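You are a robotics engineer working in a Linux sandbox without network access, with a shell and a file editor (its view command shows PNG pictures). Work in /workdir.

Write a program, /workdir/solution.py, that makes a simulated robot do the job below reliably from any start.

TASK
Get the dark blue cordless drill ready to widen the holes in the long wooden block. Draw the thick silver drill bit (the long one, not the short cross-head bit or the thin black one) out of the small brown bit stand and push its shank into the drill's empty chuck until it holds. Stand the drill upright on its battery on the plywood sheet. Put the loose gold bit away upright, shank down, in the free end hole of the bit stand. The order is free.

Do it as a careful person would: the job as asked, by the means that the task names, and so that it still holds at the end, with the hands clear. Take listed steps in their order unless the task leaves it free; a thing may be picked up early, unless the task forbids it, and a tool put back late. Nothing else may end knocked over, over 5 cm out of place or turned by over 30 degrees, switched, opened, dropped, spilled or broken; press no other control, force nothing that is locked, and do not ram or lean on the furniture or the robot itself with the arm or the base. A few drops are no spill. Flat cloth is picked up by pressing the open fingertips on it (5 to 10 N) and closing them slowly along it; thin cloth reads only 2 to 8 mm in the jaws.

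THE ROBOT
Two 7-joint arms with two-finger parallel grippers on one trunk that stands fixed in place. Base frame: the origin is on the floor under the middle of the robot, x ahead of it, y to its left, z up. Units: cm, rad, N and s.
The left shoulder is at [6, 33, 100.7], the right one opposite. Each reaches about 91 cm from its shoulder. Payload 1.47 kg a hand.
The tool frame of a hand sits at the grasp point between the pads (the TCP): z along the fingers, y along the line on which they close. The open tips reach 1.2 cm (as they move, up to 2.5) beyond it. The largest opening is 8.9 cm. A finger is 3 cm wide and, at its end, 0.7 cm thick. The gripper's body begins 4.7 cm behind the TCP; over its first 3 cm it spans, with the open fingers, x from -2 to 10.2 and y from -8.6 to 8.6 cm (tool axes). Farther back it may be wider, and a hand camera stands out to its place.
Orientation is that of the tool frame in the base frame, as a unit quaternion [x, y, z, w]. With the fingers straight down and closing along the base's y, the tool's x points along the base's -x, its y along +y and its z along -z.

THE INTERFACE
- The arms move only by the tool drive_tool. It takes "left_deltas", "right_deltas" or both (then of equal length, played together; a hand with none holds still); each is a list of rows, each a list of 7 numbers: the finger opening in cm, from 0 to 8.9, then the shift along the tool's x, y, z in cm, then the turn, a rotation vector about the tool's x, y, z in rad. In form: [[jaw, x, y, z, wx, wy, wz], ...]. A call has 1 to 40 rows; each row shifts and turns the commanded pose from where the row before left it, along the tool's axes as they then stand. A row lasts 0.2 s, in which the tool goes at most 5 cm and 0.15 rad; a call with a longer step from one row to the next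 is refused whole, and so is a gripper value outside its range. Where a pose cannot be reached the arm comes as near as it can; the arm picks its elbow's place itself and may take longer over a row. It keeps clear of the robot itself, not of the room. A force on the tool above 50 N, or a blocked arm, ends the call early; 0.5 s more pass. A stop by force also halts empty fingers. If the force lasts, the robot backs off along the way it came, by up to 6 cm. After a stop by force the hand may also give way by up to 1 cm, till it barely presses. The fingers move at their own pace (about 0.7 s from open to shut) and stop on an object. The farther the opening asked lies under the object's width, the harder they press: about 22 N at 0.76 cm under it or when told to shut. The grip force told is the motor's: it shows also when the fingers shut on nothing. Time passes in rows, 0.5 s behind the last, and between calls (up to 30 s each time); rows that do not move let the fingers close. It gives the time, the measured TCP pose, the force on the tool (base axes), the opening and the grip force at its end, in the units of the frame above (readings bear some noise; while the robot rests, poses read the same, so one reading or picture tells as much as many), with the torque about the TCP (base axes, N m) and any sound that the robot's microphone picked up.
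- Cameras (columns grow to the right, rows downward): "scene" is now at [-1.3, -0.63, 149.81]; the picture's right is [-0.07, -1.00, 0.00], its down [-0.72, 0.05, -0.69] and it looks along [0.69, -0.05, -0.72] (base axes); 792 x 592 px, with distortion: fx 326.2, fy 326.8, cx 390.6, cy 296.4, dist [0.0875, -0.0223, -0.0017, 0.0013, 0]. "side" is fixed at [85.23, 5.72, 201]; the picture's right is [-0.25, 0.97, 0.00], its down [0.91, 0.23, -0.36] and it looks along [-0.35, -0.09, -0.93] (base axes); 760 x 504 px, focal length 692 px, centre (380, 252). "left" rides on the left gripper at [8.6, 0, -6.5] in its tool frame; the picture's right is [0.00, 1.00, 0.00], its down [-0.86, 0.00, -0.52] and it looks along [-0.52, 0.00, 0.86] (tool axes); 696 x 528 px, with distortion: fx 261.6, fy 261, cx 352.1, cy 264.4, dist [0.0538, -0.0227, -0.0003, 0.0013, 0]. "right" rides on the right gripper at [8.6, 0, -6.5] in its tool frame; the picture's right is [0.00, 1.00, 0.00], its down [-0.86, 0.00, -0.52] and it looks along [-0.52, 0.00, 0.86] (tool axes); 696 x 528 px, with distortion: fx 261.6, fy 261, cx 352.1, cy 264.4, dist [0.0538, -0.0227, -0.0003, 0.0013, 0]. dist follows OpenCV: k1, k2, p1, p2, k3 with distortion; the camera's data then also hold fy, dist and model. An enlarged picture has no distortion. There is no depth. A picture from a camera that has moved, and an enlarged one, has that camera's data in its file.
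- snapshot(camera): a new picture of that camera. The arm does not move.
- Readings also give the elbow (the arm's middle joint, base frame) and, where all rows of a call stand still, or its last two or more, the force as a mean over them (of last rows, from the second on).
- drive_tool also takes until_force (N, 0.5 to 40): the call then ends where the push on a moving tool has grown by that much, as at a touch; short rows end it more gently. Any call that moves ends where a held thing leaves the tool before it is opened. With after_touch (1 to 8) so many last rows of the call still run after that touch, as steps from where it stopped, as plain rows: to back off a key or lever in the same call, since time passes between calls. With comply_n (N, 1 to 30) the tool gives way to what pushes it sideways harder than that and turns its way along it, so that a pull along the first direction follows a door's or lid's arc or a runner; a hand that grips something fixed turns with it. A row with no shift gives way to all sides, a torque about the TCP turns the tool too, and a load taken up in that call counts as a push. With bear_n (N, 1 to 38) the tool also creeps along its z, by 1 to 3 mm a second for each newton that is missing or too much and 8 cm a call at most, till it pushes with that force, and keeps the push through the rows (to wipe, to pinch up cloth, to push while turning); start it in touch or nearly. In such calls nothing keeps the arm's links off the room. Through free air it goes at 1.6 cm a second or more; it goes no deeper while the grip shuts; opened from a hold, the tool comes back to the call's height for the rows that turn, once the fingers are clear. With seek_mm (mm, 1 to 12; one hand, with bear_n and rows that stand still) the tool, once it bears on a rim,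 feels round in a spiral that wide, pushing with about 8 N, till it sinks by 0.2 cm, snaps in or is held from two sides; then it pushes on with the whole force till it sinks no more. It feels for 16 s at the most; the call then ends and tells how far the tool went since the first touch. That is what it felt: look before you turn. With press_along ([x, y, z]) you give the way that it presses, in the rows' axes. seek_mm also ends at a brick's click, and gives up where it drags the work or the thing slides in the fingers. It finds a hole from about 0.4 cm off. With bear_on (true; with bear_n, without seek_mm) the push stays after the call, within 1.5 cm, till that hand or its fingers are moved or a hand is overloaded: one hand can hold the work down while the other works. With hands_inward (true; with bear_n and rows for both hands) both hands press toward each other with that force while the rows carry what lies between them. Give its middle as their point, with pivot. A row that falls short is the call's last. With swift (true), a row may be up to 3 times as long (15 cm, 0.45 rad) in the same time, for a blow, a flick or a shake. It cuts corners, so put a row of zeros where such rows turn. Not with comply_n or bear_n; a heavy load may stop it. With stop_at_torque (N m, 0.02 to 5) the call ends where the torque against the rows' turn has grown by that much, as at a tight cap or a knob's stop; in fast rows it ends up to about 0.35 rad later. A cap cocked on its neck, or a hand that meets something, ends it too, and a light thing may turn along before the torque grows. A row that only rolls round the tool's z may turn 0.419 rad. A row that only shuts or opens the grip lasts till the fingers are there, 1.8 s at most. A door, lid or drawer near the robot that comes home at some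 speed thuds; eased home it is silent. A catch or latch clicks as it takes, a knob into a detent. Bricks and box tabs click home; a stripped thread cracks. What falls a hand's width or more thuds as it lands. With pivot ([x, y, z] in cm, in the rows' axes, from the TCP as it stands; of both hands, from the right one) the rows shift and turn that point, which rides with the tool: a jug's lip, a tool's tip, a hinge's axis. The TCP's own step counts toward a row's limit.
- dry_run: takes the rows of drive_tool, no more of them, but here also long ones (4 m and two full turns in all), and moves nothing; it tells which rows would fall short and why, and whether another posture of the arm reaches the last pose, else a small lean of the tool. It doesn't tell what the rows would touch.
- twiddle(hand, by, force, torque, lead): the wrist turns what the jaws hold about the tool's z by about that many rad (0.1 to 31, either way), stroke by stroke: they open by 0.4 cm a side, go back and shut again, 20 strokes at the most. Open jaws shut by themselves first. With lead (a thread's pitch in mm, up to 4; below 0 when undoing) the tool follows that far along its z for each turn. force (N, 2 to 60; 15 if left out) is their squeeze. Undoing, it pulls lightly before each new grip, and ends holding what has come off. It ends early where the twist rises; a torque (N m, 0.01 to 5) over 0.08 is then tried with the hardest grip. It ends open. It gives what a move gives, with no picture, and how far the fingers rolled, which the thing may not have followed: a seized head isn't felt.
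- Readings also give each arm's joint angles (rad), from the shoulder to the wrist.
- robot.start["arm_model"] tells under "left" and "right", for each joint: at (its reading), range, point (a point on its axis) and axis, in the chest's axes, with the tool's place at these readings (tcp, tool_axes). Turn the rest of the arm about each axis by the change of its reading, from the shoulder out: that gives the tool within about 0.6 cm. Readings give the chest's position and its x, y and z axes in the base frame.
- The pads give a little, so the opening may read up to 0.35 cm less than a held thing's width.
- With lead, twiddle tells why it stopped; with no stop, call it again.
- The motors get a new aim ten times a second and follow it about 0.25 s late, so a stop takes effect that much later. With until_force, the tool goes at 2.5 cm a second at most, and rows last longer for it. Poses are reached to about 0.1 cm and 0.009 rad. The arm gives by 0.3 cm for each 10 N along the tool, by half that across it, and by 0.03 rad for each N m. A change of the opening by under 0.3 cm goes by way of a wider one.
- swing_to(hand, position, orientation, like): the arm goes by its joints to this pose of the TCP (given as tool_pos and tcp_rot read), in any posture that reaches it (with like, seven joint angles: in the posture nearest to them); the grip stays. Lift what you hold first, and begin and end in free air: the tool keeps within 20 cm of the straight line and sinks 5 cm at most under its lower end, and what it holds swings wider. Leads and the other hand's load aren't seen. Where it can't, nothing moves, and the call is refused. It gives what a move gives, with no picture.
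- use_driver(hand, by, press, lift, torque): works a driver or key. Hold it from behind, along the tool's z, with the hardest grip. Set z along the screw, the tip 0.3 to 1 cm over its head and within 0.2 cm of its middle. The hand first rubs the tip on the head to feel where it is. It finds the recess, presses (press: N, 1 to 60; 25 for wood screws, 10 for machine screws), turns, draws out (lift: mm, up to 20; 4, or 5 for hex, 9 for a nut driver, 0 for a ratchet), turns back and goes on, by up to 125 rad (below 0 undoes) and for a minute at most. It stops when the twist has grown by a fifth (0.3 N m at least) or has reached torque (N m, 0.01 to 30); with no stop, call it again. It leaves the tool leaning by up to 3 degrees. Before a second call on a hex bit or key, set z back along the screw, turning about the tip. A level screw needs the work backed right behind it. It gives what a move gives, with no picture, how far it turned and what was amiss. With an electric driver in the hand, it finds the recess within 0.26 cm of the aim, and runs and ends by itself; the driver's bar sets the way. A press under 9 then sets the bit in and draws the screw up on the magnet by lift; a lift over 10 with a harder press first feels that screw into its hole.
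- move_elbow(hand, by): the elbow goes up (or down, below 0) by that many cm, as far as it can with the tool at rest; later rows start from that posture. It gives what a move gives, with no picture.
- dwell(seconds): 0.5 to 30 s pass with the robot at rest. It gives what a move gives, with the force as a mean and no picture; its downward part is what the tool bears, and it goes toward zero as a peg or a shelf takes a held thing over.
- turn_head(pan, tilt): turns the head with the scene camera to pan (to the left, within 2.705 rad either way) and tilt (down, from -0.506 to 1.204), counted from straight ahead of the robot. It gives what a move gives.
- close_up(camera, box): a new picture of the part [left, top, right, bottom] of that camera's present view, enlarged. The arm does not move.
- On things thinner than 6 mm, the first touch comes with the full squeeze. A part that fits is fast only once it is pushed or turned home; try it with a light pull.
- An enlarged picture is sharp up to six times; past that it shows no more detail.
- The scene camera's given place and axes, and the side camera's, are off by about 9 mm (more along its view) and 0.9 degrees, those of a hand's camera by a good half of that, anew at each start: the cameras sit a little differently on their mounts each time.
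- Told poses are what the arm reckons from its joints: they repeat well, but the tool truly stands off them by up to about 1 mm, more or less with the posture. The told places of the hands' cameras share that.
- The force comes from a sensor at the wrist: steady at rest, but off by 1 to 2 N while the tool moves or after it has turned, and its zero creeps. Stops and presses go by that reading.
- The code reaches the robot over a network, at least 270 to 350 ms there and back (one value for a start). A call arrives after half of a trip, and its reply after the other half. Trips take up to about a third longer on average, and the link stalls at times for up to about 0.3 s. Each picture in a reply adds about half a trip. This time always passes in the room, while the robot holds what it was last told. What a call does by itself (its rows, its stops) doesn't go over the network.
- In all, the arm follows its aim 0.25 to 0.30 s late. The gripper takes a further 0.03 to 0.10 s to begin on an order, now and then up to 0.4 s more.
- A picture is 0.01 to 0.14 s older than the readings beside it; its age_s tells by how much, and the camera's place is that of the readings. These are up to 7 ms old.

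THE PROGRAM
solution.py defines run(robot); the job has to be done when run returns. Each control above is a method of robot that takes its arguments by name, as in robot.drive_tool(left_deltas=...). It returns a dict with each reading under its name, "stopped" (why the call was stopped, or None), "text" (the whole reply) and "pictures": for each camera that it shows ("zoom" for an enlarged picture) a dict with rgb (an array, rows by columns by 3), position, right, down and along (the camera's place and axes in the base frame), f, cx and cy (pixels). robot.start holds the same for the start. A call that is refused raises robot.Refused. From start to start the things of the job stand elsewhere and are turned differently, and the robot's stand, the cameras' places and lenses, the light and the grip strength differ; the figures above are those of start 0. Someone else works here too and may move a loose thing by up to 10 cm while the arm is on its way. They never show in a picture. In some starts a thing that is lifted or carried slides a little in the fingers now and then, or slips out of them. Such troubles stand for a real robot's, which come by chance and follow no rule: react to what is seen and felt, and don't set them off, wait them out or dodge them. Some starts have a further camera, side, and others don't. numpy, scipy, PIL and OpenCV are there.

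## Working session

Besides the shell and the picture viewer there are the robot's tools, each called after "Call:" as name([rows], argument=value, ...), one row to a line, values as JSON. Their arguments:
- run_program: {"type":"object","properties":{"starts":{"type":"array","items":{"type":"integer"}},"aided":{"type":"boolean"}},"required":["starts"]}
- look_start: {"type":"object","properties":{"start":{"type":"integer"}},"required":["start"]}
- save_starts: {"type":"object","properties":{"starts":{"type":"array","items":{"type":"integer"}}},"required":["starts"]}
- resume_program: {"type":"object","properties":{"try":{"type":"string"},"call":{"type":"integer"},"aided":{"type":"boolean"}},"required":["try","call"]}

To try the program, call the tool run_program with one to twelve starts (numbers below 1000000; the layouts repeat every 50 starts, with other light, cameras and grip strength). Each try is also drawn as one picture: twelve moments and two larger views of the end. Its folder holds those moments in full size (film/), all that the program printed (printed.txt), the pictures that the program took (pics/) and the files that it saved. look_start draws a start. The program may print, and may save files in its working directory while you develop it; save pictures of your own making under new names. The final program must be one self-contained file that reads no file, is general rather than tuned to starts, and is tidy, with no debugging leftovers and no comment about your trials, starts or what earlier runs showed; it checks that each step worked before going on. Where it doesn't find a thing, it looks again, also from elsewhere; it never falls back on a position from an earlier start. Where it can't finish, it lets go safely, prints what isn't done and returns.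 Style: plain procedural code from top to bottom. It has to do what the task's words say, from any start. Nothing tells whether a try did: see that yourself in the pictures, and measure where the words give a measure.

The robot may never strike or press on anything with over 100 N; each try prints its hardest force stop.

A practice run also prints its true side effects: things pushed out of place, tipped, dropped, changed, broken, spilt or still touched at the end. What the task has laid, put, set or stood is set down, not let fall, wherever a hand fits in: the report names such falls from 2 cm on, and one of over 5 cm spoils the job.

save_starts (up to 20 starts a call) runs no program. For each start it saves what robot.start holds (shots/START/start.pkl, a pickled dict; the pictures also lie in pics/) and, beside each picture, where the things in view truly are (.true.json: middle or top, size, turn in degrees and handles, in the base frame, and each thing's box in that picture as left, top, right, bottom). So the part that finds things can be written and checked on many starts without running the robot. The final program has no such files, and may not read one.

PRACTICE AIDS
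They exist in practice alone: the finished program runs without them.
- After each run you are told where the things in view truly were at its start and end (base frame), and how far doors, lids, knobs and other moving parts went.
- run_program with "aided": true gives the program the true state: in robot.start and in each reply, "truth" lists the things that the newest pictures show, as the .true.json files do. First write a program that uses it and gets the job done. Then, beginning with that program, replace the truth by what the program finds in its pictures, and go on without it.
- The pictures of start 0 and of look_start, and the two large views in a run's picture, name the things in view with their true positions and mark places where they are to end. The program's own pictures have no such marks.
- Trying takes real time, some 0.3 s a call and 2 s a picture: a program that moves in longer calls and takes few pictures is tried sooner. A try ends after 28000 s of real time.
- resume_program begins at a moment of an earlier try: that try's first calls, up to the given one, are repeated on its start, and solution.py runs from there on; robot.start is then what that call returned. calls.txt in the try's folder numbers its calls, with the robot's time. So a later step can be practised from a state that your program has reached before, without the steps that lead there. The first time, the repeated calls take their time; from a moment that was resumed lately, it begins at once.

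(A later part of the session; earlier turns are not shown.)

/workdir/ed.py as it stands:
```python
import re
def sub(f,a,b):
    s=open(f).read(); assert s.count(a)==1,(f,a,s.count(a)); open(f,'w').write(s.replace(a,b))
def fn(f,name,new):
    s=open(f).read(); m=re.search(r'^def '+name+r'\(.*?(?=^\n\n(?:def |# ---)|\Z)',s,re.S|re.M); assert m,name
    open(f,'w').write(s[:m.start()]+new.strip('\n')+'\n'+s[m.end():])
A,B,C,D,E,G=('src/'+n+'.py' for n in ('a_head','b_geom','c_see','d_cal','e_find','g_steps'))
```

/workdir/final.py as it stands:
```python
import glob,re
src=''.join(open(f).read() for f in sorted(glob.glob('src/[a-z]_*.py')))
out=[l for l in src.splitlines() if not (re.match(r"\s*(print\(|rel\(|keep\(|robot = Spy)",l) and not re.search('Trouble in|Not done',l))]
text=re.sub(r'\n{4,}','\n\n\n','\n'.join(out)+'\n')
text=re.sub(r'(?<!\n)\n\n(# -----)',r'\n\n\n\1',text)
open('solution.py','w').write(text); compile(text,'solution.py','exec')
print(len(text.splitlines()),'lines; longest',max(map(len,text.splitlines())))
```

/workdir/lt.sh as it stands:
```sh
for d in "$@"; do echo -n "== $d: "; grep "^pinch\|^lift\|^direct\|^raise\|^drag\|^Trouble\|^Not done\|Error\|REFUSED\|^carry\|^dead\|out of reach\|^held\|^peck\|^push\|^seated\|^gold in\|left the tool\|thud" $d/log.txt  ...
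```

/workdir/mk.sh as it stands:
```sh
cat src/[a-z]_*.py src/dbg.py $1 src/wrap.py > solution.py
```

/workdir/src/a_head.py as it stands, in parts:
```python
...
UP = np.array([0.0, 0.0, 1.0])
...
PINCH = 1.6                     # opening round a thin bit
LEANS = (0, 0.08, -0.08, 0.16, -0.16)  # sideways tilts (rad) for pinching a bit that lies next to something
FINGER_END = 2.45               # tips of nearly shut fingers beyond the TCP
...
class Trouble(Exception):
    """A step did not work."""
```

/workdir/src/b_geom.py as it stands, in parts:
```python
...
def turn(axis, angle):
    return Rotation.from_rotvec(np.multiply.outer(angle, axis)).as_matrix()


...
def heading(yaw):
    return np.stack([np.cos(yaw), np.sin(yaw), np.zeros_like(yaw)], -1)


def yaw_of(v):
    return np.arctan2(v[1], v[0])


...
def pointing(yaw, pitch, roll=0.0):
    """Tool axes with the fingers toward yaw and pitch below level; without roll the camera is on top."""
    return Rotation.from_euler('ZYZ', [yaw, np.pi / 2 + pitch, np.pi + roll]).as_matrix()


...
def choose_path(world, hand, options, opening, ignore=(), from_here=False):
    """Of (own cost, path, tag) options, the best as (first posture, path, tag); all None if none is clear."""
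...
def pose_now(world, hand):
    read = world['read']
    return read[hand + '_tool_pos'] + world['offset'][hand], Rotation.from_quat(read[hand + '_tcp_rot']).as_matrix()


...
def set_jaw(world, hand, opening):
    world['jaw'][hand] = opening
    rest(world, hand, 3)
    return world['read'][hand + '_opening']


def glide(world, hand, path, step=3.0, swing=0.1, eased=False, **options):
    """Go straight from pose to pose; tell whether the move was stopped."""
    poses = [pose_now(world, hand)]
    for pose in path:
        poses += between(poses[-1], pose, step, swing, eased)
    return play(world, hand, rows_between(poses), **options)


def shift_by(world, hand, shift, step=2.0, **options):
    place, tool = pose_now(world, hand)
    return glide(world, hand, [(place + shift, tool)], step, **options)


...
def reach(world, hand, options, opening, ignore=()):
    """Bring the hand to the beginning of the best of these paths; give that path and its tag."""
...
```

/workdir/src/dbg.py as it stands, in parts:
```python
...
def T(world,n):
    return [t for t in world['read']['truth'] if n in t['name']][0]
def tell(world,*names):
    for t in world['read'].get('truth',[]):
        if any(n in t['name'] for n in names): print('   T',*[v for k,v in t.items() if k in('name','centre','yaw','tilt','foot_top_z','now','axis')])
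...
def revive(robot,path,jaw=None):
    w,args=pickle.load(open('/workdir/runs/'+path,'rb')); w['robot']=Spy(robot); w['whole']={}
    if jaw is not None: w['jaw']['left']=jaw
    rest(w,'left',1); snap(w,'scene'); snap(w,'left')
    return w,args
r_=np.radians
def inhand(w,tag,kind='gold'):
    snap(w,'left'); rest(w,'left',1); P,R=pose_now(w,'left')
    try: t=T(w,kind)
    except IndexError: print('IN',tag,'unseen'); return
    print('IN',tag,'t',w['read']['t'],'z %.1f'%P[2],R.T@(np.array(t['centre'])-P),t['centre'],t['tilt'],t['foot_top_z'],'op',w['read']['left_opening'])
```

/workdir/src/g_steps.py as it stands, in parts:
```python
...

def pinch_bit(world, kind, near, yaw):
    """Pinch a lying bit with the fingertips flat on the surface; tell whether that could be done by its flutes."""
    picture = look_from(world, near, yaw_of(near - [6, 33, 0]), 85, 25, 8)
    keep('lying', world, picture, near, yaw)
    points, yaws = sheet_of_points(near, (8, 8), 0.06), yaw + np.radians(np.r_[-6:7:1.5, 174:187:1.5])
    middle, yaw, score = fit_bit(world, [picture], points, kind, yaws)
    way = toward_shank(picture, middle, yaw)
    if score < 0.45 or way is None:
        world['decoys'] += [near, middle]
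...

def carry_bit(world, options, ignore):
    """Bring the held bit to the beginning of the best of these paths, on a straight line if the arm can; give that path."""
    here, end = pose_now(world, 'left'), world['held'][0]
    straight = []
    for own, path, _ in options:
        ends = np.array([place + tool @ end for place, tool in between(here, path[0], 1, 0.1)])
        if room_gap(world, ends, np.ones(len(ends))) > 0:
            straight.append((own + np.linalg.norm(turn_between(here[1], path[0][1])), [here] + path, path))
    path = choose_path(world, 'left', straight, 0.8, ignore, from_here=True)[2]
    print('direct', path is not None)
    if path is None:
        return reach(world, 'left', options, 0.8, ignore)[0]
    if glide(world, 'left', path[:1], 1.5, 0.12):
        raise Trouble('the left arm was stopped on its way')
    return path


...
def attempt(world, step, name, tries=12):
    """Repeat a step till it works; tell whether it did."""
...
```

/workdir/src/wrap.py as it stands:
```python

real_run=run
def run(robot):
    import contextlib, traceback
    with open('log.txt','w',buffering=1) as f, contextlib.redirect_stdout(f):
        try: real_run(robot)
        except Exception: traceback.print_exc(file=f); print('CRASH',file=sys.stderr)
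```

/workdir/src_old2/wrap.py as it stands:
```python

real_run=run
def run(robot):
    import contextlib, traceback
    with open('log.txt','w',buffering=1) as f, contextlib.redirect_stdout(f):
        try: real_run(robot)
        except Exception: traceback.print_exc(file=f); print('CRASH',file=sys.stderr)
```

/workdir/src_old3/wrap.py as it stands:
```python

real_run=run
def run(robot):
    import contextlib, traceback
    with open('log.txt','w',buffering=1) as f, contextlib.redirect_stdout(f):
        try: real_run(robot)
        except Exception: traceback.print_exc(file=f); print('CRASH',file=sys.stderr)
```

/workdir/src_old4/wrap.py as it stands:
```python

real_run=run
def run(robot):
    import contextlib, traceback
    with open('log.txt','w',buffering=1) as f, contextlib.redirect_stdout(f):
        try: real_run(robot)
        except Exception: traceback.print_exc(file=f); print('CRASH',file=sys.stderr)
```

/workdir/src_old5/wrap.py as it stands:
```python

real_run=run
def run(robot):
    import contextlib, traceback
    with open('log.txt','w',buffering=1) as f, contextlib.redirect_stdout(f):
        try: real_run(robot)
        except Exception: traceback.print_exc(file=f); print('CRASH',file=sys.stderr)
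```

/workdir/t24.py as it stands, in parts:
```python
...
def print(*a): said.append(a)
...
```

```bash
cd /workdir && grep -v "SEEN\|snapshot\|inhand\|travel\|close_up" runs/054_start99/log.txt | sed -E 's/ q \[[^]]*\]//; s/\{._mean.*//' | cut -c1-150
```

```text
   # 1 play<rest<revive l t 397.4 [54.94, 16.44, 91.85] F [-0.2, 0.0, 2.9] op 2.94 0.2  
   # 6 play<rest<look_from<pinch_bit l t 403.1 [55.09, 15.05, 91.85] F [-0.5, 0.2, 2.0] op 2.94 0.1  
ends [0.01 0.23]
pinch False 5.0 0.16
   # 11 play<rest<set_jaw<pinch_bit l t 412.4 [50.61, 15.43, 90.47] F [-0.7, 0.4, 5.8] op 1.57 0.1  
   # 13 play<glide<pinch_bit l t 420.4 [54.7, 15.4, 78.45] F [0.1, 0.0, 0.1] op 1.57 0.1  
   # 14 play<glide<shift_by<pinch_bit l t 423.1 [54.68, 15.38, 77.74] F [0.1, -0.2, 0.2] op 1.57 0.0 in row 9 (left hand): TOUCH 
   # 15 play<glide<shift_by<pinch_bit l t 424.5 [54.69, 15.38, 77.73] F [-2.1, 0.6, 4.4] op 1.57 0.1  
   # 16 play<rest<set_jaw<pinch_bit l t 426.2 [54.72, 15.41, 77.64] F [0.5, 1.4, 2.0] op 0.58 27.4  
False
IN pinched t 427.9 z 77.6 [-4.95  0.05  2.35] [49.7, 15.1, 75.3] 90 [74.9, 75.8] op 0.58
   # 19 play<glide<shift_by l t 429.2 [54.67, 15.36, 78.05] F [0.0, -0.1, -0.3] op 0.58 26.8  
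IN up t 430.9 z 78.1 [-4.94  0.04  2.31] [49.7, 15.1, 75.8] 90 [75.3, 76.2] op 0.58
   # 22 play<glide<shift_by l t 433.3 [54.7, 15.39, 77.63] F [0.1, -0.4, 0.3] op 0.58 26.6 in row 8 (left hand): TOUCH 
   # 23 play<rest<set_jaw l t 435.0 [54.73, 15.39, 77.72] F [0.8, -0.5, 2.2] op 1.57 0.1  
   # 24 play<glide<shift_by l t 437.1 [54.73, 15.39, 88.62] F [0.4, -0.2, 0.2] op 1.6 0.0  
   # 27 play<rest<look_from<pinch_bit l t 443.7 [52.31, 10.24, 91.84] F [-0.1, -0.5, -1.1] op 1.6 0.0  
ends [0.07 0.25]
pinch False 5.0 0.08
   # 32 play<rest<set_jaw<pinch_bit l t 452.0 [50.59, 15.3, 90.52] F [-0.3, -0.4, 0.3] op 1.6 0.0  
   # 34 play<glide<pinch_bit l t 460.1 [54.64, 15.12, 78.61] F [0.2, -0.4, -0.3] op 1.6 0.1  
   # 35 play<glide<shift_by<pinch_bit l t 463.3 [54.72, 15.12, 77.69] F [-0.2, 0.2, 0.5] op 1.6 0.0 in row 11 (left hand): TOUCH 
   # 36 play<glide<shift_by<pinch_bit l t 464.9 [54.73, 15.11, 77.68] F [-1.5, 0.6, 4.2] op 1.6 0.0  
   # 37 play<rest<set_jaw<pinch_bit l t 466.6 [54.75, 15.19, 77.6] F [-0.1, 2.0, 3.6] op 0.58 27.1  
False
IN pinched t 468.3 z 77.6 [-4.98  0.03  2.26] [49.7, 15.1, 75.3] 90 [74.9, 75.8] op 0.58
   # 40 play<glide<shift_by l t 469.7 [54.69, 15.17, 78.02] F [-0.2, 0.3, -0.5] op 0.58 27.5  
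IN up t 471.4 z 78.0 [-5.02  0.08  2.25] [49.6, 15.0, 75.8] 90 [75.3, 76.2] op 0.58
   # 43 play<glide<shift_by l t 473.7 [54.67, 15.16, 77.6] F [0.0, 0.0, 0.7] op 0.58 26.9 in row 7 (left hand): TOUCH 
   # 44 play<rest<set_jaw l t 475.5 [54.69, 15.14, 77.66] F [0.4, -1.2, 2.0] op 1.57 0.1  
   # 45 play<glide<shift_by l t 477.6 [54.64, 15.19, 88.56] F [-0.1, -0.4, 0.5] op 1.6 0.0  
IN before t 479.2 z 88.6 [-4.91 -0.83 13.26] [49.7, 15.0, 75.3] 90 [74.8, 75.8] op 1.6
[-1.  0.  0.] [ 0.  1. -0.]
[-0.  -0.1 -1. ]
   # 48 play<rest<set_jaw l t 480.9 [54.66, 15.17, 88.57] F [-0.2, -0.2, 0.3] op 0.0 22.9  
   # 49 play<glide l t 487.4 [49.77, 15.46, 79.02] F [-0.1, 0.0, -0.3] op 0.0 22.9  
   # 50 play<glide<shift_by l t 491.0 [49.8, 15.48, 78.05] F [0.3, 0.0, 0.3] op 0.0 22.0 in row 13 (left hand): TOUCH 
IN on t 492.7 z 78.0 [-0.02  0.31  2.77] [49.7, 15.0, 75.3] 90 [74.8, 75.8] op 0.0
   # 53 play<glide<shift_by l t 496.6 [49.77, 18.48, 78.02] F [-0.1, -0.2, 0.4] op 0.0 22.5  
IN raked t 498.3 z 78.0 [0.01 3.26 3.03] [49.7, 15.0, 75.3] 90 [74.8, 75.8] op 0.0
   # 56 play<glide<shift_by l t 500.4 [49.76, 18.44, 88.09] F [0.0, 0.0, 0.3] op 0.0 22.3  
IN before t 502.1 z 88.0 [ 0.03  2.23 13.02] [49.7, 15.0, 75.3] 90 [74.8, 75.8] op 0.0
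[-1.  0.  0.] [ 0.  1. -0.]
[-0.   -0.25 -0.97]
   # 59 play<rest<set_jaw l t 503.6 [49.74, 18.45, 88.06] F [0.2, 0.0, 0.1] op 0.0 22.7  
   # 60 play<glide l t 509.4 [49.81, 15.55, 79.01] F [0.0, 0.3, 0.0] op 0.0 22.8  
   # 61 play<glide<shift_by l t 513.0 [49.83, 15.48, 78.04] F [-0.1, -0.2, 0.2] op 0.0 22.2 in row 13 (left hand): TOUCH 
IN on t 514.8 z 78.0 [-0.05 -0.11  2.77] [49.7, 15.0, 75.3] 90 [74.8, 75.8] op 0.0
   # 64 play<glide<shift_by l t 518.7 [49.76, 18.45, 78.0] F [-0.1, -0.3, -0.5] op 0.0 23.1  
IN raked t 520.4 z 78.0 [-0.01  2.77  3.48] [49.7, 15.0, 75.3] 90 [74.8, 75.8] op 0.0
   # 67 play<glide<shift_by l t 522.5 [49.84, 18.47, 88.12] F [-0.2, -0.1, -0.7] op 0.0 22.6  
IN before t 524.2 z 88.0 [-0.07  0.33 13.22] [49.7, 15.0, 75.3] 90 [74.8, 75.8] op 0.0
[-1.  0.  0.] [ 0.  1. -0.]
[-0.   -0.39 -0.92]
   # 70 play<rest<set_jaw l t 525.7 [49.85, 18.46, 88.08] F [0.2, -0.4, -0.1] op 0.0 22.6  
   # 71 play<glide l t 531.2 [49.71, 15.83, 78.89] F [-0.1, 0.4, -0.4] op 0.0 22.8  
   # 72 play<glide<shift_by l t 534.4 [49.76, 15.85, 77.93] F [0.1, 0.0, 0.3] op 0.0 22.1 in row 11 (left hand): TOUCH 
IN on t 536.0 z 77.9 [ 0.03 -0.18  2.8 ] [49.7, 15.0, 75.3] 90 [74.8, 75.8] op 0.0
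   # 75 play<glide<shift_by l t 540.1 [49.79, 18.92, 77.88] F [0.1, -0.1, -0.1] op 0.0 22.4  
IN raked t 541.8 z 77.9 [-0.02  2.6   3.9 ] [49.7, 15.0, 75.3] 90 [74.8, 75.8] op 0.0
   # 78 play<glide<shift_by l t 543.9 [49.76, 18.82, 87.92] F [0.1, 0.1, -0.1] op 0.0 22.1  
```

```bash
cd /workdir && cat > x19.py <<'EOF'
def run(robot):
    w,(pic,near,yaw)=revive(robot,'052_start99/k05_lying.pkl')
    reach(w,'left',[(0,[(np.array([50,16,90.]),pointing(np.pi,np.pi/2,np.pi))],None)],3)
    for lean,off,press,go in ((0.3,0.0,0.4,3),(0.45,0.0,0.4,3),(0.15,0.0,0.4,3),(0.3,-0.3,0.6,3),(0.5,-0.4,0.6,3)):
        inhand(w,'before'); t=T(w,'gold'); mid=np.array(t['centre']); way=heading(r_(t['yaw']+90))
        side=np.cross(way,UP); print(lean,off,press,way,side)
        tool=turn(way,lean)@pointing(yaw_of(way),np.pi/2,np.pi)
        grip=mid+0.3*UP+off*side-FINGER_END*tool[:,2]
        set_jaw(w,'left',0.05)
        glide(w,'left',[(grip+10*UP,tool),(grip+1*UP,tool)],1,until_force=4)
        shift_by(w,'left',-2*UP,0.1,until_force=2.5)
        P,R=pose_now(w,'left')
        glide(w,'left',[(P-press*UP,R),(P-press*UP+go*side,R)],0.15); inhand(w,'raked')
        shift_by(w,'left',10*UP)
EOF
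sh mk.sh x19.py
```

```text
(no output)
```

Call:
resume_program(try="052_start99", call=181, aided=true)

```text
start 99: the program ran to its end; ended at 513 s after 50 calls; force stops 0; side effects: none; picture: runs/055_start99/film.png
truly, at the start (base frame, cm): drill chuck middle [60.0, 26.0, 106.2], turned to -0.0 degrees (shut 0.0, open 360.0); cordless angle drill middle [60.0, 28.1, 94.4], turned -90.0 degrees; plywood sheet top [57.0, -27.0, 76.2], turned 90.0 degrees; gold drill bit middle [49.8, 15.0, 75.3], turned 90.0 degrees; first bit stand hole top [46.8, 10.2, 76.0], turned 175.0 degrees
truly, at the end (base frame, cm): drill chuck middle [53.0, -24.7, 107.4], turned to -1.4 degrees (shut 0.0, open 360.0); cordless angle drill middle [54.5, -26.0, 95.6], turned 138.0 degrees; gold drill bit middle [49.8, 15.6, 75.3], turned -91.0 degrees; first bit stand hole top [46.6, 8.1, 76.0], turned 178.0 degrees; thin black drill bit middle [50.4, 7.7, 80.8], turned 177.0 degrees; cross-head driver bit middle [56.9, 7.6, 79.5], turned 157.0 degrees; bit stand middle [51.8, 7.8, 76.7], turned -92.0 degrees; bar clamp middle [37.4, 0.5, 68.1], turned 152.0 degrees; wooden block middle [50.7, -9.2, 80.6], turned 90.0 degrees; sliding clamp jaw middle [34.7, 1.9, 67.6], slid to 4.17 (shut 0.0, open 13.5); masking tape strip middle [75.2, 10.9, 75.0], turned 170.0 degrees; masking tape strip middle [76.2, 20.7, 75.0], turned 172.0 degrees; thick silver drill bit middle [49.7, -21.8, 107.4], turned -132.0 degrees; drill trigger middle [54.1, -25.8, 94.1], slid to -0.0 (shut 0.0, open 0.7); masking tape strip middle [84.7, 14.6, 75.0], turned 83.0 degrees; drill direction switch middle [54.7, -27.0, 97.4], slid to 0.5 (shut -0.5, open 0.5)
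truly, parts that move: drill chuck turns from 0 (shut) to 360 (open) degrees: -0 at the start, -1.4 to -0 on the way, -1.4 at the end; sliding clamp jaw slides from 0 (shut) to 135 (open) mm: 41.7 at the start, 41.7 to 41.7 on the way, 41.7 at the end; sleep key slides from 0 (shut) to 2 (open) mm: -0 at the start, -0 to -0 on the way, -0 at the end; clamp pump lever turns from 0 (shut) to 19 (open) degrees: -0 at the start, -0 to -0 on the way, -0 at the end; mute key slides from 0 (shut) to 2 (open) mm: -0 at the start, -0 to -0 on the way, -0 at the end; drill direction switch slides from -5 (shut) to 5 (open) mm: 5 at the start, 5 to 5 on the way, 5 at the end; drill trigger slides from 0 (shut) to 7 (open) mm: -0 at the start, -0 to -0 on the way, -0 at the end
```

```bash
cd /workdir && grep -v "SEEN\|snapshot\|inhand\|travel\|close_up\|set_jaw" runs/055_start99/log.txt | sed -E 's/ q \[[^]]*\]//; s/\{._mean.*//' | cut -c1-130
```

```text
   # 1 play<rest<revive l t 397.4 [54.94, 16.44, 91.85] F [-0.2, 0.0, 2.9] op 2.94 0.2  
IN before t 406.1 z 90.0 [-0.11  1.1  14.66] [49.8, 15.0, 75.3] 90 [75.0, 75.7] op 2.94
0.3 0.0 0.4 [-1.  0.  0.] [ 0.  1. -0.]
   # 9 play<glide l t 413.1 [49.89, 15.74, 78.88] F [0.4, -0.1, -0.9] op 0.0 22.3  
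   # 10 play<glide<shift_by l t 416.4 [49.92, 15.74, 77.97] F [-0.4, 0.0, -0.1] op 0.0 22.6 in row 12 (left hand): TOUCH 
   # 11 play<glide l t 422.2 [49.86, 18.86, 77.5] F [-0.4, -0.2, 0.3] op 0.0 22.8  
IN raked t 424.0 z 77.5 [0.03 2.52 3.06] [49.8, 15.6, 75.3] 90 [74.8, 75.8] op 0.0
   # 14 play<glide<shift_by l t 426.1 [49.91, 18.93, 87.5] F [0.1, 0.5, -0.2] op 0.0 22.4  
IN before t 427.8 z 87.5 [-0.04 -0.28 12.62] [49.8, 15.6, 75.3] 90 [74.8, 75.8] op 0.0
0.45 0.0 0.4 [ 1.   -0.02  0.  ] [-0.02 -1.    0.  ]
   # 18 play<glide l t 437.8 [49.77, 15.08, 87.77] F [-0.1, 0.0, -3.0] op 0.0 22.9 in row 29 (left hand): TOUCH 
   # 19 play<glide<shift_by l t 442.9 [49.75, 15.13, 85.69] F [-0.2, -0.2, -0.1] op 0.0 22.9  
   # 20 play<glide l t 448.5 [49.64, 12.21, 85.43] F [-0.2, 0.3, -0.1] op 0.0 22.7  
IN raked t 450.2 z 85.4 [ 0.94 -1.6  10.45] [49.8, 15.6, 75.3] 90 [74.8, 75.8] op 0.0
   # 23 play<glide<shift_by l t 452.3 [49.66, 12.19, 95.45] F [-0.5, 0.3, -0.2] op 0.0 22.5  
IN before t 454.0 z 95.4 [ 0.64 -5.8  19.48] [49.8, 15.6, 75.3] 90 [74.8, 75.8] op 0.0
0.15 0.0 0.4 [ 1.   -0.02  0.  ] [-0.02 -1.    0.  ]
   # 27 play<glide l t 462.2 [49.95, 15.17, 82.69] F [0.6, -0.1, 0.8] op 0.0 22.4 in row 15 (left hand): TOUCH 
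   # 28 play<glide<shift_by l t 463.8 [49.97, 15.13, 82.7] F [-0.1, 0.1, 1.4] op 0.0 22.8 in row 3 (left hand): TOUCH 
   # 29 play<glide l t 469.5 [50.01, 12.23, 82.75] F [0.3, 0.7, 8.7] op 0.0 22.7  
IN raked t 471.2 z 82.7 [0.22 2.25 7.79] [49.8, 15.6, 75.3] 90 [74.8, 75.8] op 0.0
   # 32 play<glide<shift_by l t 473.3 [49.89, 12.11, 92.28] F [0.2, 0.1, 0.4] op 0.0 22.9  
IN before t 475.1 z 92.2 [ 0.11  0.88 17.24] [49.8, 15.6, 75.3] 90 [74.8, 75.8] op 0.0
0.3 -0.3 0.6 [ 1.   -0.02  0.  ] [-0.02 -1.    0.  ]
   # 36 play<glide l t 481.8 [49.88, 14.97, 83.54] F [-0.2, 0.0, -0.3] op 0.0 22.9 in row 12 (left hand): TOUCH 
   # 37 play<glide<shift_by l t 483.4 [49.95, 15.04, 83.52] F [-0.6, -0.1, 1.0] op 0.0 22.4 in row 3 (left hand): TOUCH 
   # 38 play<glide l t 489.3 [50.0, 12.0, 83.53] F [0.1, 1.1, 11.9] op 0.0 22.7  
IN raked t 491.0 z 83.5 [0.16 1.11 8.85] [49.8, 15.6, 75.3] 90 [74.8, 75.8] op 0.0
   # 41 play<glide<shift_by l t 493.1 [49.95, 11.85, 92.86] F [0.4, 0.1, 0.2] op 0.0 22.8  
IN before t 494.8 z 92.8 [-0.   -1.69 17.83] [49.8, 15.6, 75.3] 90 [74.8, 75.8] op 0.0
0.5 -0.4 0.6 [ 1.   -0.02  0.  ] [-0.02 -1.    0.  ]
   # 45 play<glide l t 501.8 [49.87, 14.7, 82.93] F [0.0, 0.3, -0.4] op 0.0 22.8 in row 13 (left hand): TOUCH 
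   # 46 play<glide<shift_by l t 503.4 [49.92, 14.67, 82.91] F [-0.1, 0.5, 0.4] op 0.0 22.4 in row 4 (left hand): TOUCH 
   # 47 play<glide l t 509.3 [50.02, 11.4, 82.91] F [-1.6, -0.2, 10.3] op 0.0 22.3  
IN raked t 511.1 z 82.9 [0.28 0.13 8.61] [49.8, 15.6, 75.3] 90 [74.8, 75.8] op 0.0
   # 50 play<glide<shift_by l t 513.3 [49.9, 11.39, 92.33] F [-0.3, 0.3, -0.3] op 0.0 22.4  
```

```bash
cd /workdir && cat > e22.py <<'EOF'
exec(open('ed.py').read())
s=open(G).read()
import re
i=s.index('def pinch_bit('); j=s.index('def carry_bit(')
print(s[i:j])
EOF
python3 e22.py; cat > x19.py <<'EOF'
def run(robot):
    w,(pic,near,yaw)=revive(robot,'052_start99/k05_lying.pkl')
    side=heading(r_(85)); tool=pointing(yaw_of(side),np.pi/2); print(tool[:,0])
    reach(w,'left',[(0,[(np.array([50,17.5,90.]),tool)],None)],3)
    set_jaw(w,'left',PINCH)
    glide(w,'left',[(np.array([50,17.5,78.3]),tool)],1); shift_by(w,'left',-2*UP,0.1,until_force=2.5)
    shift_by(w,'left',-2.4*side,0.2); shift_by(w,'left',0.5*side+3*UP)
    for off,press,go in ((1.3,0.3,5),(1.0,0.3,5),(0.6,0.2,5)):
        inhand(w,'before'); t=T(w,'gold'); mid=np.array(t['centre']); tell(w,'bit stand')
        grip=mid+0.3*UP+off*side-FINGER_END*tool[:,2]
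        glide(w,'left',[(grip+3*UP,tool),(grip+1*UP,tool)],1,until_force=4)
        shift_by(w,'left',-2*UP,0.1,until_force=2.5)
        P,R=pose_now(w,'left')
        glide(w,'left',[(P-press*UP,R),(P-press*UP+go*side,R)],0.2); inhand(w,'raked')
        shift_by(w,'left',3*UP)
EOF
sh mk.sh x19.py
```

```text
def pinch_bit(world, kind, near, yaw):
    """Pinch a lying bit with the fingertips flat on the surface; tell whether that could be done by its flutes."""
    picture = look_from(world, near, yaw_of(near - [6, 33, 0]), 85, 25, 8)
    keep('lying', world, picture, near, yaw)
    points, yaws = sheet_of_points(near, (8, 8), 0.06), yaw + np.radians(np.r_[-6:7:1.5, 174:187:1.5])
    middle, yaw, score = fit_bit(world, [picture], points, kind, yaws)
    way = toward_shank(picture, middle, yaw)
    if score < 0.45 or way is None:
        world['decoys'] += [near, middle]
        raise Trouble(f'the {kind} bit is not where it seemed to be')
    options = []
    for back, roll, lean in itertools.product((2.5, 3.3, 1.6, 5, 0, -1, -2, -3, -4, -5), (np.pi, 0), LEANS):
        tool = turn(way, lean) @ pointing(yaw_of(way), np.pi / 2, roll)
        grip = middle - back * way - (FINGER_END - 0.3) * tool[:, 2]
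        ready = 1 < back < 4 and roll > 0 and lean == 0 and way[1] > -0.2  # a shank pointing right would flip the wrist
        cost = abs(back - 2.5) if ready else 0.2 * abs(back) + 150 * lean ** 2 + 4 / (1 + world['failures'])
        options.append((cost, [(grip + 13 * UP + 4 * way, tool)] + [(grip + rise * UP, tool) for rise in (11, 1, 0)], ready))
    path, ready = reach(world, 'left', options, PINCH)
    print('pinch', ready, (middle - path[-1][0]) @ way, round(np.arccos(-path[0][1][2, 2] * 0.999999), 2))
    set_jaw(world, 'left', PINCH)
    seen, _, score = fit_bit(world, [snap(world, 'left', middle, 8)], points, kind, yaws)
    aside = seen - middle - (seen - middle) @ way * way
    if score < 0.3 or np.linalg.norm(aside) > 0.6:
        raise Trouble(f'the {kind} bit has moved')
    path = [(place + aside, tool) for place, tool in path]
    if not glide(world, 'left', path[1:3], 0.5, until_force=4):
        shift_by(world, 'left', -2.6 * UP, 0.1, until_force=3)
        shift_by(world, 'left', -0.25 * UP, 0.1)
        set_jaw(world, 'left', 0)
        place, tool = pose_now(world, 'left')
        along = np.array([np.sign(way @ tool[:, 0]), 0, 0])
        world['held'] = (((middle - place) @ way + BIT_LENGTH / 2) * along + (FINGER_END - 0.3) * UP, along)
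    if not holds(world, 'left'):
        glide(world, 'left', path[1:2], 2)
        raise Trouble(f'the fingers missed the {kind} bit')
    return ready


def pick_up_bit(world, kind, near):
    """Take a loose bit up by its flutes; one that lies askew or too near other things is first slid into the open."""
    for _ in range(4):
        near, yaw = search(world, f'{kind} bit', near, find_loose_bit, kind)
        if yaw is None:
            lift_bit(world, kind, near, 0)
            break
        if pinch_bit(world, kind, near, yaw) and raise_bit(world):
            break
        near = drag_bit(world)
    if not holds(world, 'left'):
        raise Trouble(f'the {kind} bit did not come up with the fingers')
```

Call:
resume_program(try="052_start99", call=181, aided=true)

```text
start 99: the program ran to its end; ended at 473 s after 35 calls; force stops 0; side effects: none; picture: runs/056_start99/film.png
truly, at the start (base frame, cm): drill chuck middle [60.0, 26.0, 106.2], turned to -0.0 degrees (shut 0.0, open 360.0); cordless angle drill middle [60.0, 28.1, 94.4], turned -90.0 degrees; plywood sheet top [57.0, -27.0, 76.2], turned 90.0 degrees; gold drill bit middle [49.8, 15.0, 75.3], turned 90.0 degrees; first bit stand hole top [46.8, 10.2, 76.0], turned 175.0 degrees
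truly, at the end (base frame, cm): drill chuck middle [53.0, -24.7, 107.4], turned to -1.4 degrees (shut 0.0, open 360.0); cordless angle drill middle [54.5, -26.0, 95.6], turned 138.0 degrees; gold drill bit middle [49.9, 16.1, 75.3], turned -98.0 degrees; first bit stand hole top [46.8, 10.2, 76.0], turned 175.0 degrees; thin black drill bit middle [50.3, 9.9, 80.7], turned 175.0 degrees; bit stand middle [52.0, 9.7, 76.7], turned -95.0 degrees; cross-head driver bit middle [57.2, 9.2, 79.5], turned 175.0 degrees; bar clamp middle [37.4, 0.5, 68.1], turned 152.0 degrees; masking tape strip middle [76.2, 20.7, 75.0], turned 172.0 degrees; masking tape strip middle [75.2, 10.9, 75.0], turned 170.0 degrees; sliding clamp jaw middle [34.7, 1.9, 67.6], slid to 4.17 (shut 0.0, open 13.5); wooden block middle [50.7, -9.2, 80.6], turned 90.0 degrees; clamp pump lever middle [29.4, 4.8, 63.6], turned to -0.0 degrees (shut 0.0, open 19.0); masking tape strip middle [84.7, 14.6, 75.0], turned 83.0 degrees; thick silver drill bit middle [49.7, -21.8, 107.4], turned -132.0 degrees; accent key middle [79.5, 47.8, 77.2], slid to -0.0 (shut 0.0, open 0.4)
truly, parts that move: drill chuck turns from 0 (shut) to 360 (open) degrees: -0 at the start, -1.4 to -0 on the way, -1.4 at the end; sliding clamp jaw slides from 0 (shut) to 135 (open) mm: 41.7 at the start, 41.7 to 41.7 on the way, 41.7 at the end; sleep key slides from 0 (shut) to 2 (open) mm: -0 at the start, -0 to -0 on the way, -0 at the end; clamp pump lever turns from 0 (shut) to 19 (open) degrees: -0 at the start, -0 to -0 on the way, -0 at the end; mute key slides from 0 (shut) to 2 (open) mm: -0 at the start, -0 to -0 on the way, -0 at the end; accent key slides from 0 (shut) to 4 (open) mm: -0 at the start, -0 to -0 on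 the way, -0 at the end; quieter key slides from 0 (shut) to 2 (open) mm: -0 at the start, -0 to -0 on the way, -0 at the end; f-one key slides from 0 (shut) to 4 (open) mm: -0 at the start, -0 to -0 on the way, -0 at the end
```

```bash
cd /workdir && grep -v "SEEN\|snapshot\|inhand\|travel\|close_up\|set_jaw" $(ls -d runs/05*_start99 | tail -1)/log.txt | sed -E 's/ q \[[^]]*\]//; s/\{._mean.*//' | cut -c1-130
```

```text
   # 1 play<rest<revive l t 397.4 [54.94, 16.44, 91.85] F [-0.2, 0.0, 2.8] op 2.94 0.2  
[0.09 1.   0.  ]
   # 8 play<glide l t 412.4 [50.1, 17.32, 78.31] F [-1.1, 0.1, 5.0] op 1.57 0.0  
   # 9 play<glide<shift_by l t 415.4 [50.16, 17.34, 77.6] F [0.1, -0.2, 0.1] op 1.57 0.1 in row 11 (left hand): TOUCH 
   # 10 play<glide<shift_by l t 418.9 [49.97, 14.98, 77.6] F [0.1, 0.4, 0.6] op 1.57 0.1  
   # 11 play<glide<shift_by l t 420.2 [49.96, 15.56, 80.61] F [-0.1, -0.3, -0.2] op 1.57 0.1  
IN before t 422.0 z 80.5 [-2.35 -0.18  5.2 ] [49.6, 13.3, 75.3] 90 [74.8, 75.8] op 1.57
   T first bit stand hole 175.0
   T bit stand [52.0, 9.7, 76.7] -95.0 0 [75.0, 78.4]
   # 14 play<glide l t 424.2 [49.69, 14.43, 79.12] F [-0.2, 0.0, 0.2] op 1.57 0.1  
   # 15 play<glide<shift_by l t 427.6 [49.74, 14.43, 78.15] F [0.1, -0.2, 0.2] op 1.57 0.1 in row 12 (left hand): TOUCH 
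   # 16 play<glide l t 434.1 [50.12, 19.37, 77.82] F [0.3, -0.1, -0.3] op 1.57 0.1  
IN raked t 435.9 z 77.8 [-5.76  0.16  2.52] [49.7, 13.7, 75.3] 90 [74.8, 75.8] op 1.57
   # 19 play<glide<shift_by l t 437.2 [50.1, 19.39, 80.83] F [0.3, -0.2, -0.3] op 1.57 0.1  
IN before t 438.9 z 80.8 [-5.79  0.18  5.51] [49.7, 13.7, 75.3] 90 [74.8, 75.8] op 1.57
   T first bit stand hole 175.0
   T bit stand [52.0, 9.7, 76.7] -95.0 0 [75.0, 78.4]
   # 22 play<glide l t 442.5 [49.94, 14.63, 79.1] F [-0.4, -0.2, -0.3] op 1.57 0.1  
   # 23 play<glide<shift_by l t 445.7 [49.94, 14.61, 78.15] F [0.5, 0.0, -0.4] op 1.57 0.1 in row 12 (left hand): TOUCH 
   # 24 play<glide l t 452.1 [50.34, 19.55, 77.86] F [-0.5, -0.1, -0.1] op 1.57 0.2  
IN raked t 453.8 z 77.8 [-4.96 -0.01  2.52] [49.8, 14.7, 75.3] 90 [74.8, 75.8] op 1.57
   # 27 play<glide<shift_by l t 455.1 [50.37, 19.55, 80.83] F [0.0, 0.2, 0.1] op 1.57 0.1  
IN before t 456.8 z 80.8 [-5.02 -0.06  5.52] [49.8, 14.7, 75.3] 90 [74.8, 75.8] op 1.57
   T first bit stand hole 175.0
   T bit stand [52.0, 9.7, 76.7] -95.0 0 [75.0, 78.4]
   # 30 play<glide l t 460.2 [49.96, 15.21, 79.05] F [0.1, 0.1, -0.2] op 1.57 0.1  
   # 31 play<glide<shift_by l t 463.4 [49.92, 15.19, 78.14] F [-0.1, 0.1, 0.2] op 1.57 0.0 in row 11 (left hand): TOUCH 
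   # 32 play<glide l t 469.9 [50.39, 20.12, 77.94] F [0.2, 0.6, 0.0] op 1.57 0.1  
IN raked t 471.6 z 77.9 [-4.11 -0.06  2.61] [49.9, 16.1, 75.3] 90 [74.8, 75.8] op 1.57
   # 35 play<glide<shift_by l t 473.0 [50.34, 20.1, 80.94] F [0.1, -0.3, -0.3] op 1.57 0.1  
```

```bash
cd /workdir && cat > e22.py <<'EOF'
exec(open('ed.py').read())
sub(G,"def pinch_bit(",'''def roll_bit_out(world, middle, way):
    """Roll a bit under the fingertips a little way from the thing that it lies against."""
    options = []
    for side, offset, lean, back in itertools.product((1, -1), (0.3, 0.8, 1.2), (0, 0.15), (0, 2.5, -2.5)):
        away = side * np.cross(UP, way)
        tool = pointing(yaw_of(away), np.pi / 2 + lean)
        top = middle - back * way + 0.3 * UP + tool @ [offset, 0, -FINGER_END]
        path = [(top + shift, tool) for shift in (11 * UP, UP, 0, 3 * away)]
        options.append((8 * offset + 20 * lean + 0.3 * abs(back), path, away))
    path, away = reach(world, 'left', options, PINCH)
    print('roll', (path[2][0] - middle) @ path[2][1], path[2][1][:, 2])
    set_jaw(world, 'left', PINCH)
    if not glide(world, 'left', path[1:2], 0.5, until_force=4) and shift_by(world, 'left', -2 * UP, 0.1, until_force=2.5):
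        place, tool = pose_now(world, 'left')
        glide(world, 'left', [(place - 0.3 * UP + far * away, tool) for far in (0, 3)], 0.2)
    shift_by(world, 'left', 11 * UP)


def pinch_options(world, middle, way):
    """Ways to pinch a lying bit, each tagged with whether the bit can be raised from that grip."""
    options = []
    for back, roll, lean in itertools.product((2.5, 3.3, 1.6, 5, 0, -1, -2, -3, -4, -5), (np.pi, 0), LEANS):
        tool = turn(way, lean) @ pointing(yaw_of(way), np.pi / 2, roll)
        grip = middle - back * way - (FINGER_END - 0.3) * tool[:, 2]
        ready = 1 < back < 4 and roll > 0 and lean == 0 and way[1] > -0.2  # a shank pointing right would flip the wrist
        cost = abs(back - 2.5) if ready else 0.2 * abs(back) + 150 * lean ** 2 + 4 / (1 + world['failures'])
        options.append((cost, [(grip + 13 * UP + 4 * way, tool)] + [(grip + rise * UP, tool) for rise in (11, 1, 0)], ready))
    return options


def pinch_bit(''')
s=open(G).read()
i=s.index("    options = []\n",s.index("is not where it seemed")); j=s.index("    path, ready = reach(")
s=s[:i]+"""    options = pinch_options(world, middle, way)
    if choose_path(world, 'left', options, PINCH)[0] is None:
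        roll_bit_out(world, middle, way)
        raise Trouble(f'there was no room for the fingers beside the {kind} bit')
"""+s[j:]
open(G,'w').write(s)
EOF
python3 e22.py; cat > x19.py <<'EOF'
def run(robot):
    w,(pic,near,yaw)=revive(robot,'052_start99/k05_lying.pkl')
    side=heading(r_(85)); tool=pointing(yaw_of(side),np.pi/2); print(tool[:,0])
    reach(w,'left',[(0,[(np.array([50,17.5,90.]),tool)],None)],3)
    set_jaw(w,'left',PINCH)
    glide(w,'left',[(np.array([50,17.5,78.3]),tool)],1); shift_by(w,'left',-2*UP,0.1,until_force=2.5)
    shift_by(w,'left',-2.1*side,0.2); shift_by(w,'left',0.5*side+13*UP); inhand(w,'pushed')
    attempt(w,put_gold_bit_away,'gold',6)
EOF
sh mk.sh x19.py;  sed -i 's/\^carry\\|/^carry\\|^roll\\|^IN\\|/' lt.sh
```

```text
(no output)
```

Call:
resume_program(try="052_start99", call=181, aided=true)

```text
start 99: the program ran to its end; ended at 802 s after 190 calls; force stops 0; side effects: none; picture: runs/057_start99/film.png
truly, at the start (base frame, cm): drill chuck middle [60.0, 26.0, 106.2], turned to -0.0 degrees (shut 0.0, open 360.0); cordless angle drill middle [60.0, 28.1, 94.4], turned -90.0 degrees; plywood sheet top [57.0, -27.0, 76.2], turned 90.0 degrees; gold drill bit middle [49.8, 15.0, 75.3], turned 90.0 degrees; first bit stand hole top [46.8, 10.2, 76.0], turned 175.0 degrees
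truly, at the end (base frame, cm): drill chuck middle [53.0, -24.7, 107.4], turned to -1.4 degrees (shut 0.0, open 360.0); cordless angle drill middle [54.5, -26.0, 95.6], turned 138.0 degrees; gold drill bit middle [46.8, 10.2, 80.7], turned 94.0 degrees; first bit stand hole top [46.8, 10.2, 76.0], turned 175.0 degrees; wooden block middle [50.7, -9.2, 80.6], turned 90.0 degrees; thin black drill bit middle [50.3, 9.9, 80.7], turned 175.0 degrees; cross-head driver bit middle [57.2, 9.2, 79.5], turned 175.0 degrees; bit stand middle [52.0, 9.7, 76.7], turned -95.0 degrees; thick silver drill bit middle [49.7, -21.8, 107.4], turned -132.0 degrees; bar clamp middle [37.4, 0.5, 68.1], turned 152.0 degrees; drill trigger middle [54.1, -25.8, 94.1], slid to -0.0 (shut 0.0, open 0.7); drill direction switch middle [54.7, -27.0, 97.4], slid to 0.5 (shut -0.5, open 0.5); two amp-hour battery pack middle [54.3, -25.9, 79.8], turned 138.0 degrees; sliding clamp jaw middle [34.7, 1.9, 67.6], slid to 4.17 (shut 0.0, open 13.5); masking tape strip middle [75.2, 10.9, 75.0], turned 170.0 degrees; plywood sheet middle [53.2, -30.8, 75.6], turned 90.0 degrees
truly, parts that move: drill chuck turns from 0 (shut) to 360 (open) degrees: -0 at the start, -1.4 to -0 on the way, -1.4 at the end; sliding clamp jaw slides from 0 (shut) to 135 (open) mm: 41.7 at the start, 41.7 to 41.7 on the way, 41.7 at the end; sleep key slides from 0 (shut) to 2 (open) mm: -0 at the start, -0 to -0 on the way, -0 at the end; clamp pump lever turns from 0 (shut) to 19 (open) degrees: -0 at the start, -0 to -0 on the way, -0 at the end; mute key slides from 0 (shut) to 2 (open) mm: -0 at the start, -0 to -0 on the way, -0 at the end; accent key slides from 0 (shut) to 4 (open) mm: -0 at the start, -0 to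 -0 on the way, -0 at the end; quieter key slides from 0 (shut) to 2 (open) mm: -0 at the start, -0 to -0 on the way, -0 at the end; f-one key slides from 0 (shut) to 4 (open) mm: -0 at the start, -0 to -0 on the way, -0 at the end
```

```bash
cd /workdir && sh lt.sh $(ls -d runs/05*_start99 | tail -1)
```

```text
== runs/057_start99: IN pushed t 422.5 z 90.6 [-2.37 -0.21 15.27] [49.7, 13.6, 75.3] 90 [74.8, 75.8] op 1.57;roll [ 1.2 -0. -2.75] [ 0. 0. -1.];Trouble in gold: there was no room for the fingers beside the gold bit;roll [ 0.8 0. -2.75] [ 0. 0. -1.];Trouble in gold: there was no room for the fingers beside the gold bit;pinch False -5.00 0.08;drag [-1.81 6.76 0. ] [174. 155.];pinch True 2.49 0.0;raise (0, -130);direct True;held [-7.35 0. 2.08] 182.0 0.89;p;seated True 2.41;gold in 1.0;
```

```bash
cd /workdir && python3 final.py && python3 lint.py; wc solution.py; awk '{ if (length($0)>130) print NR": "length($0) }' solution.py; grep -n "print(" solution.py
```

```text
1382 lines; longest 130
unused top {'run'}
 1382  9233 70953 solution.py
1365:            print(f'Trouble in {name}: {trouble}')
1366:    print(f'Not done: {name}')
1373:        print('Not done: standing the drill on the plywood, fitting the silver bit and putting the gold bit away')
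1380:        print('Not done: fitting the silver bit')
```

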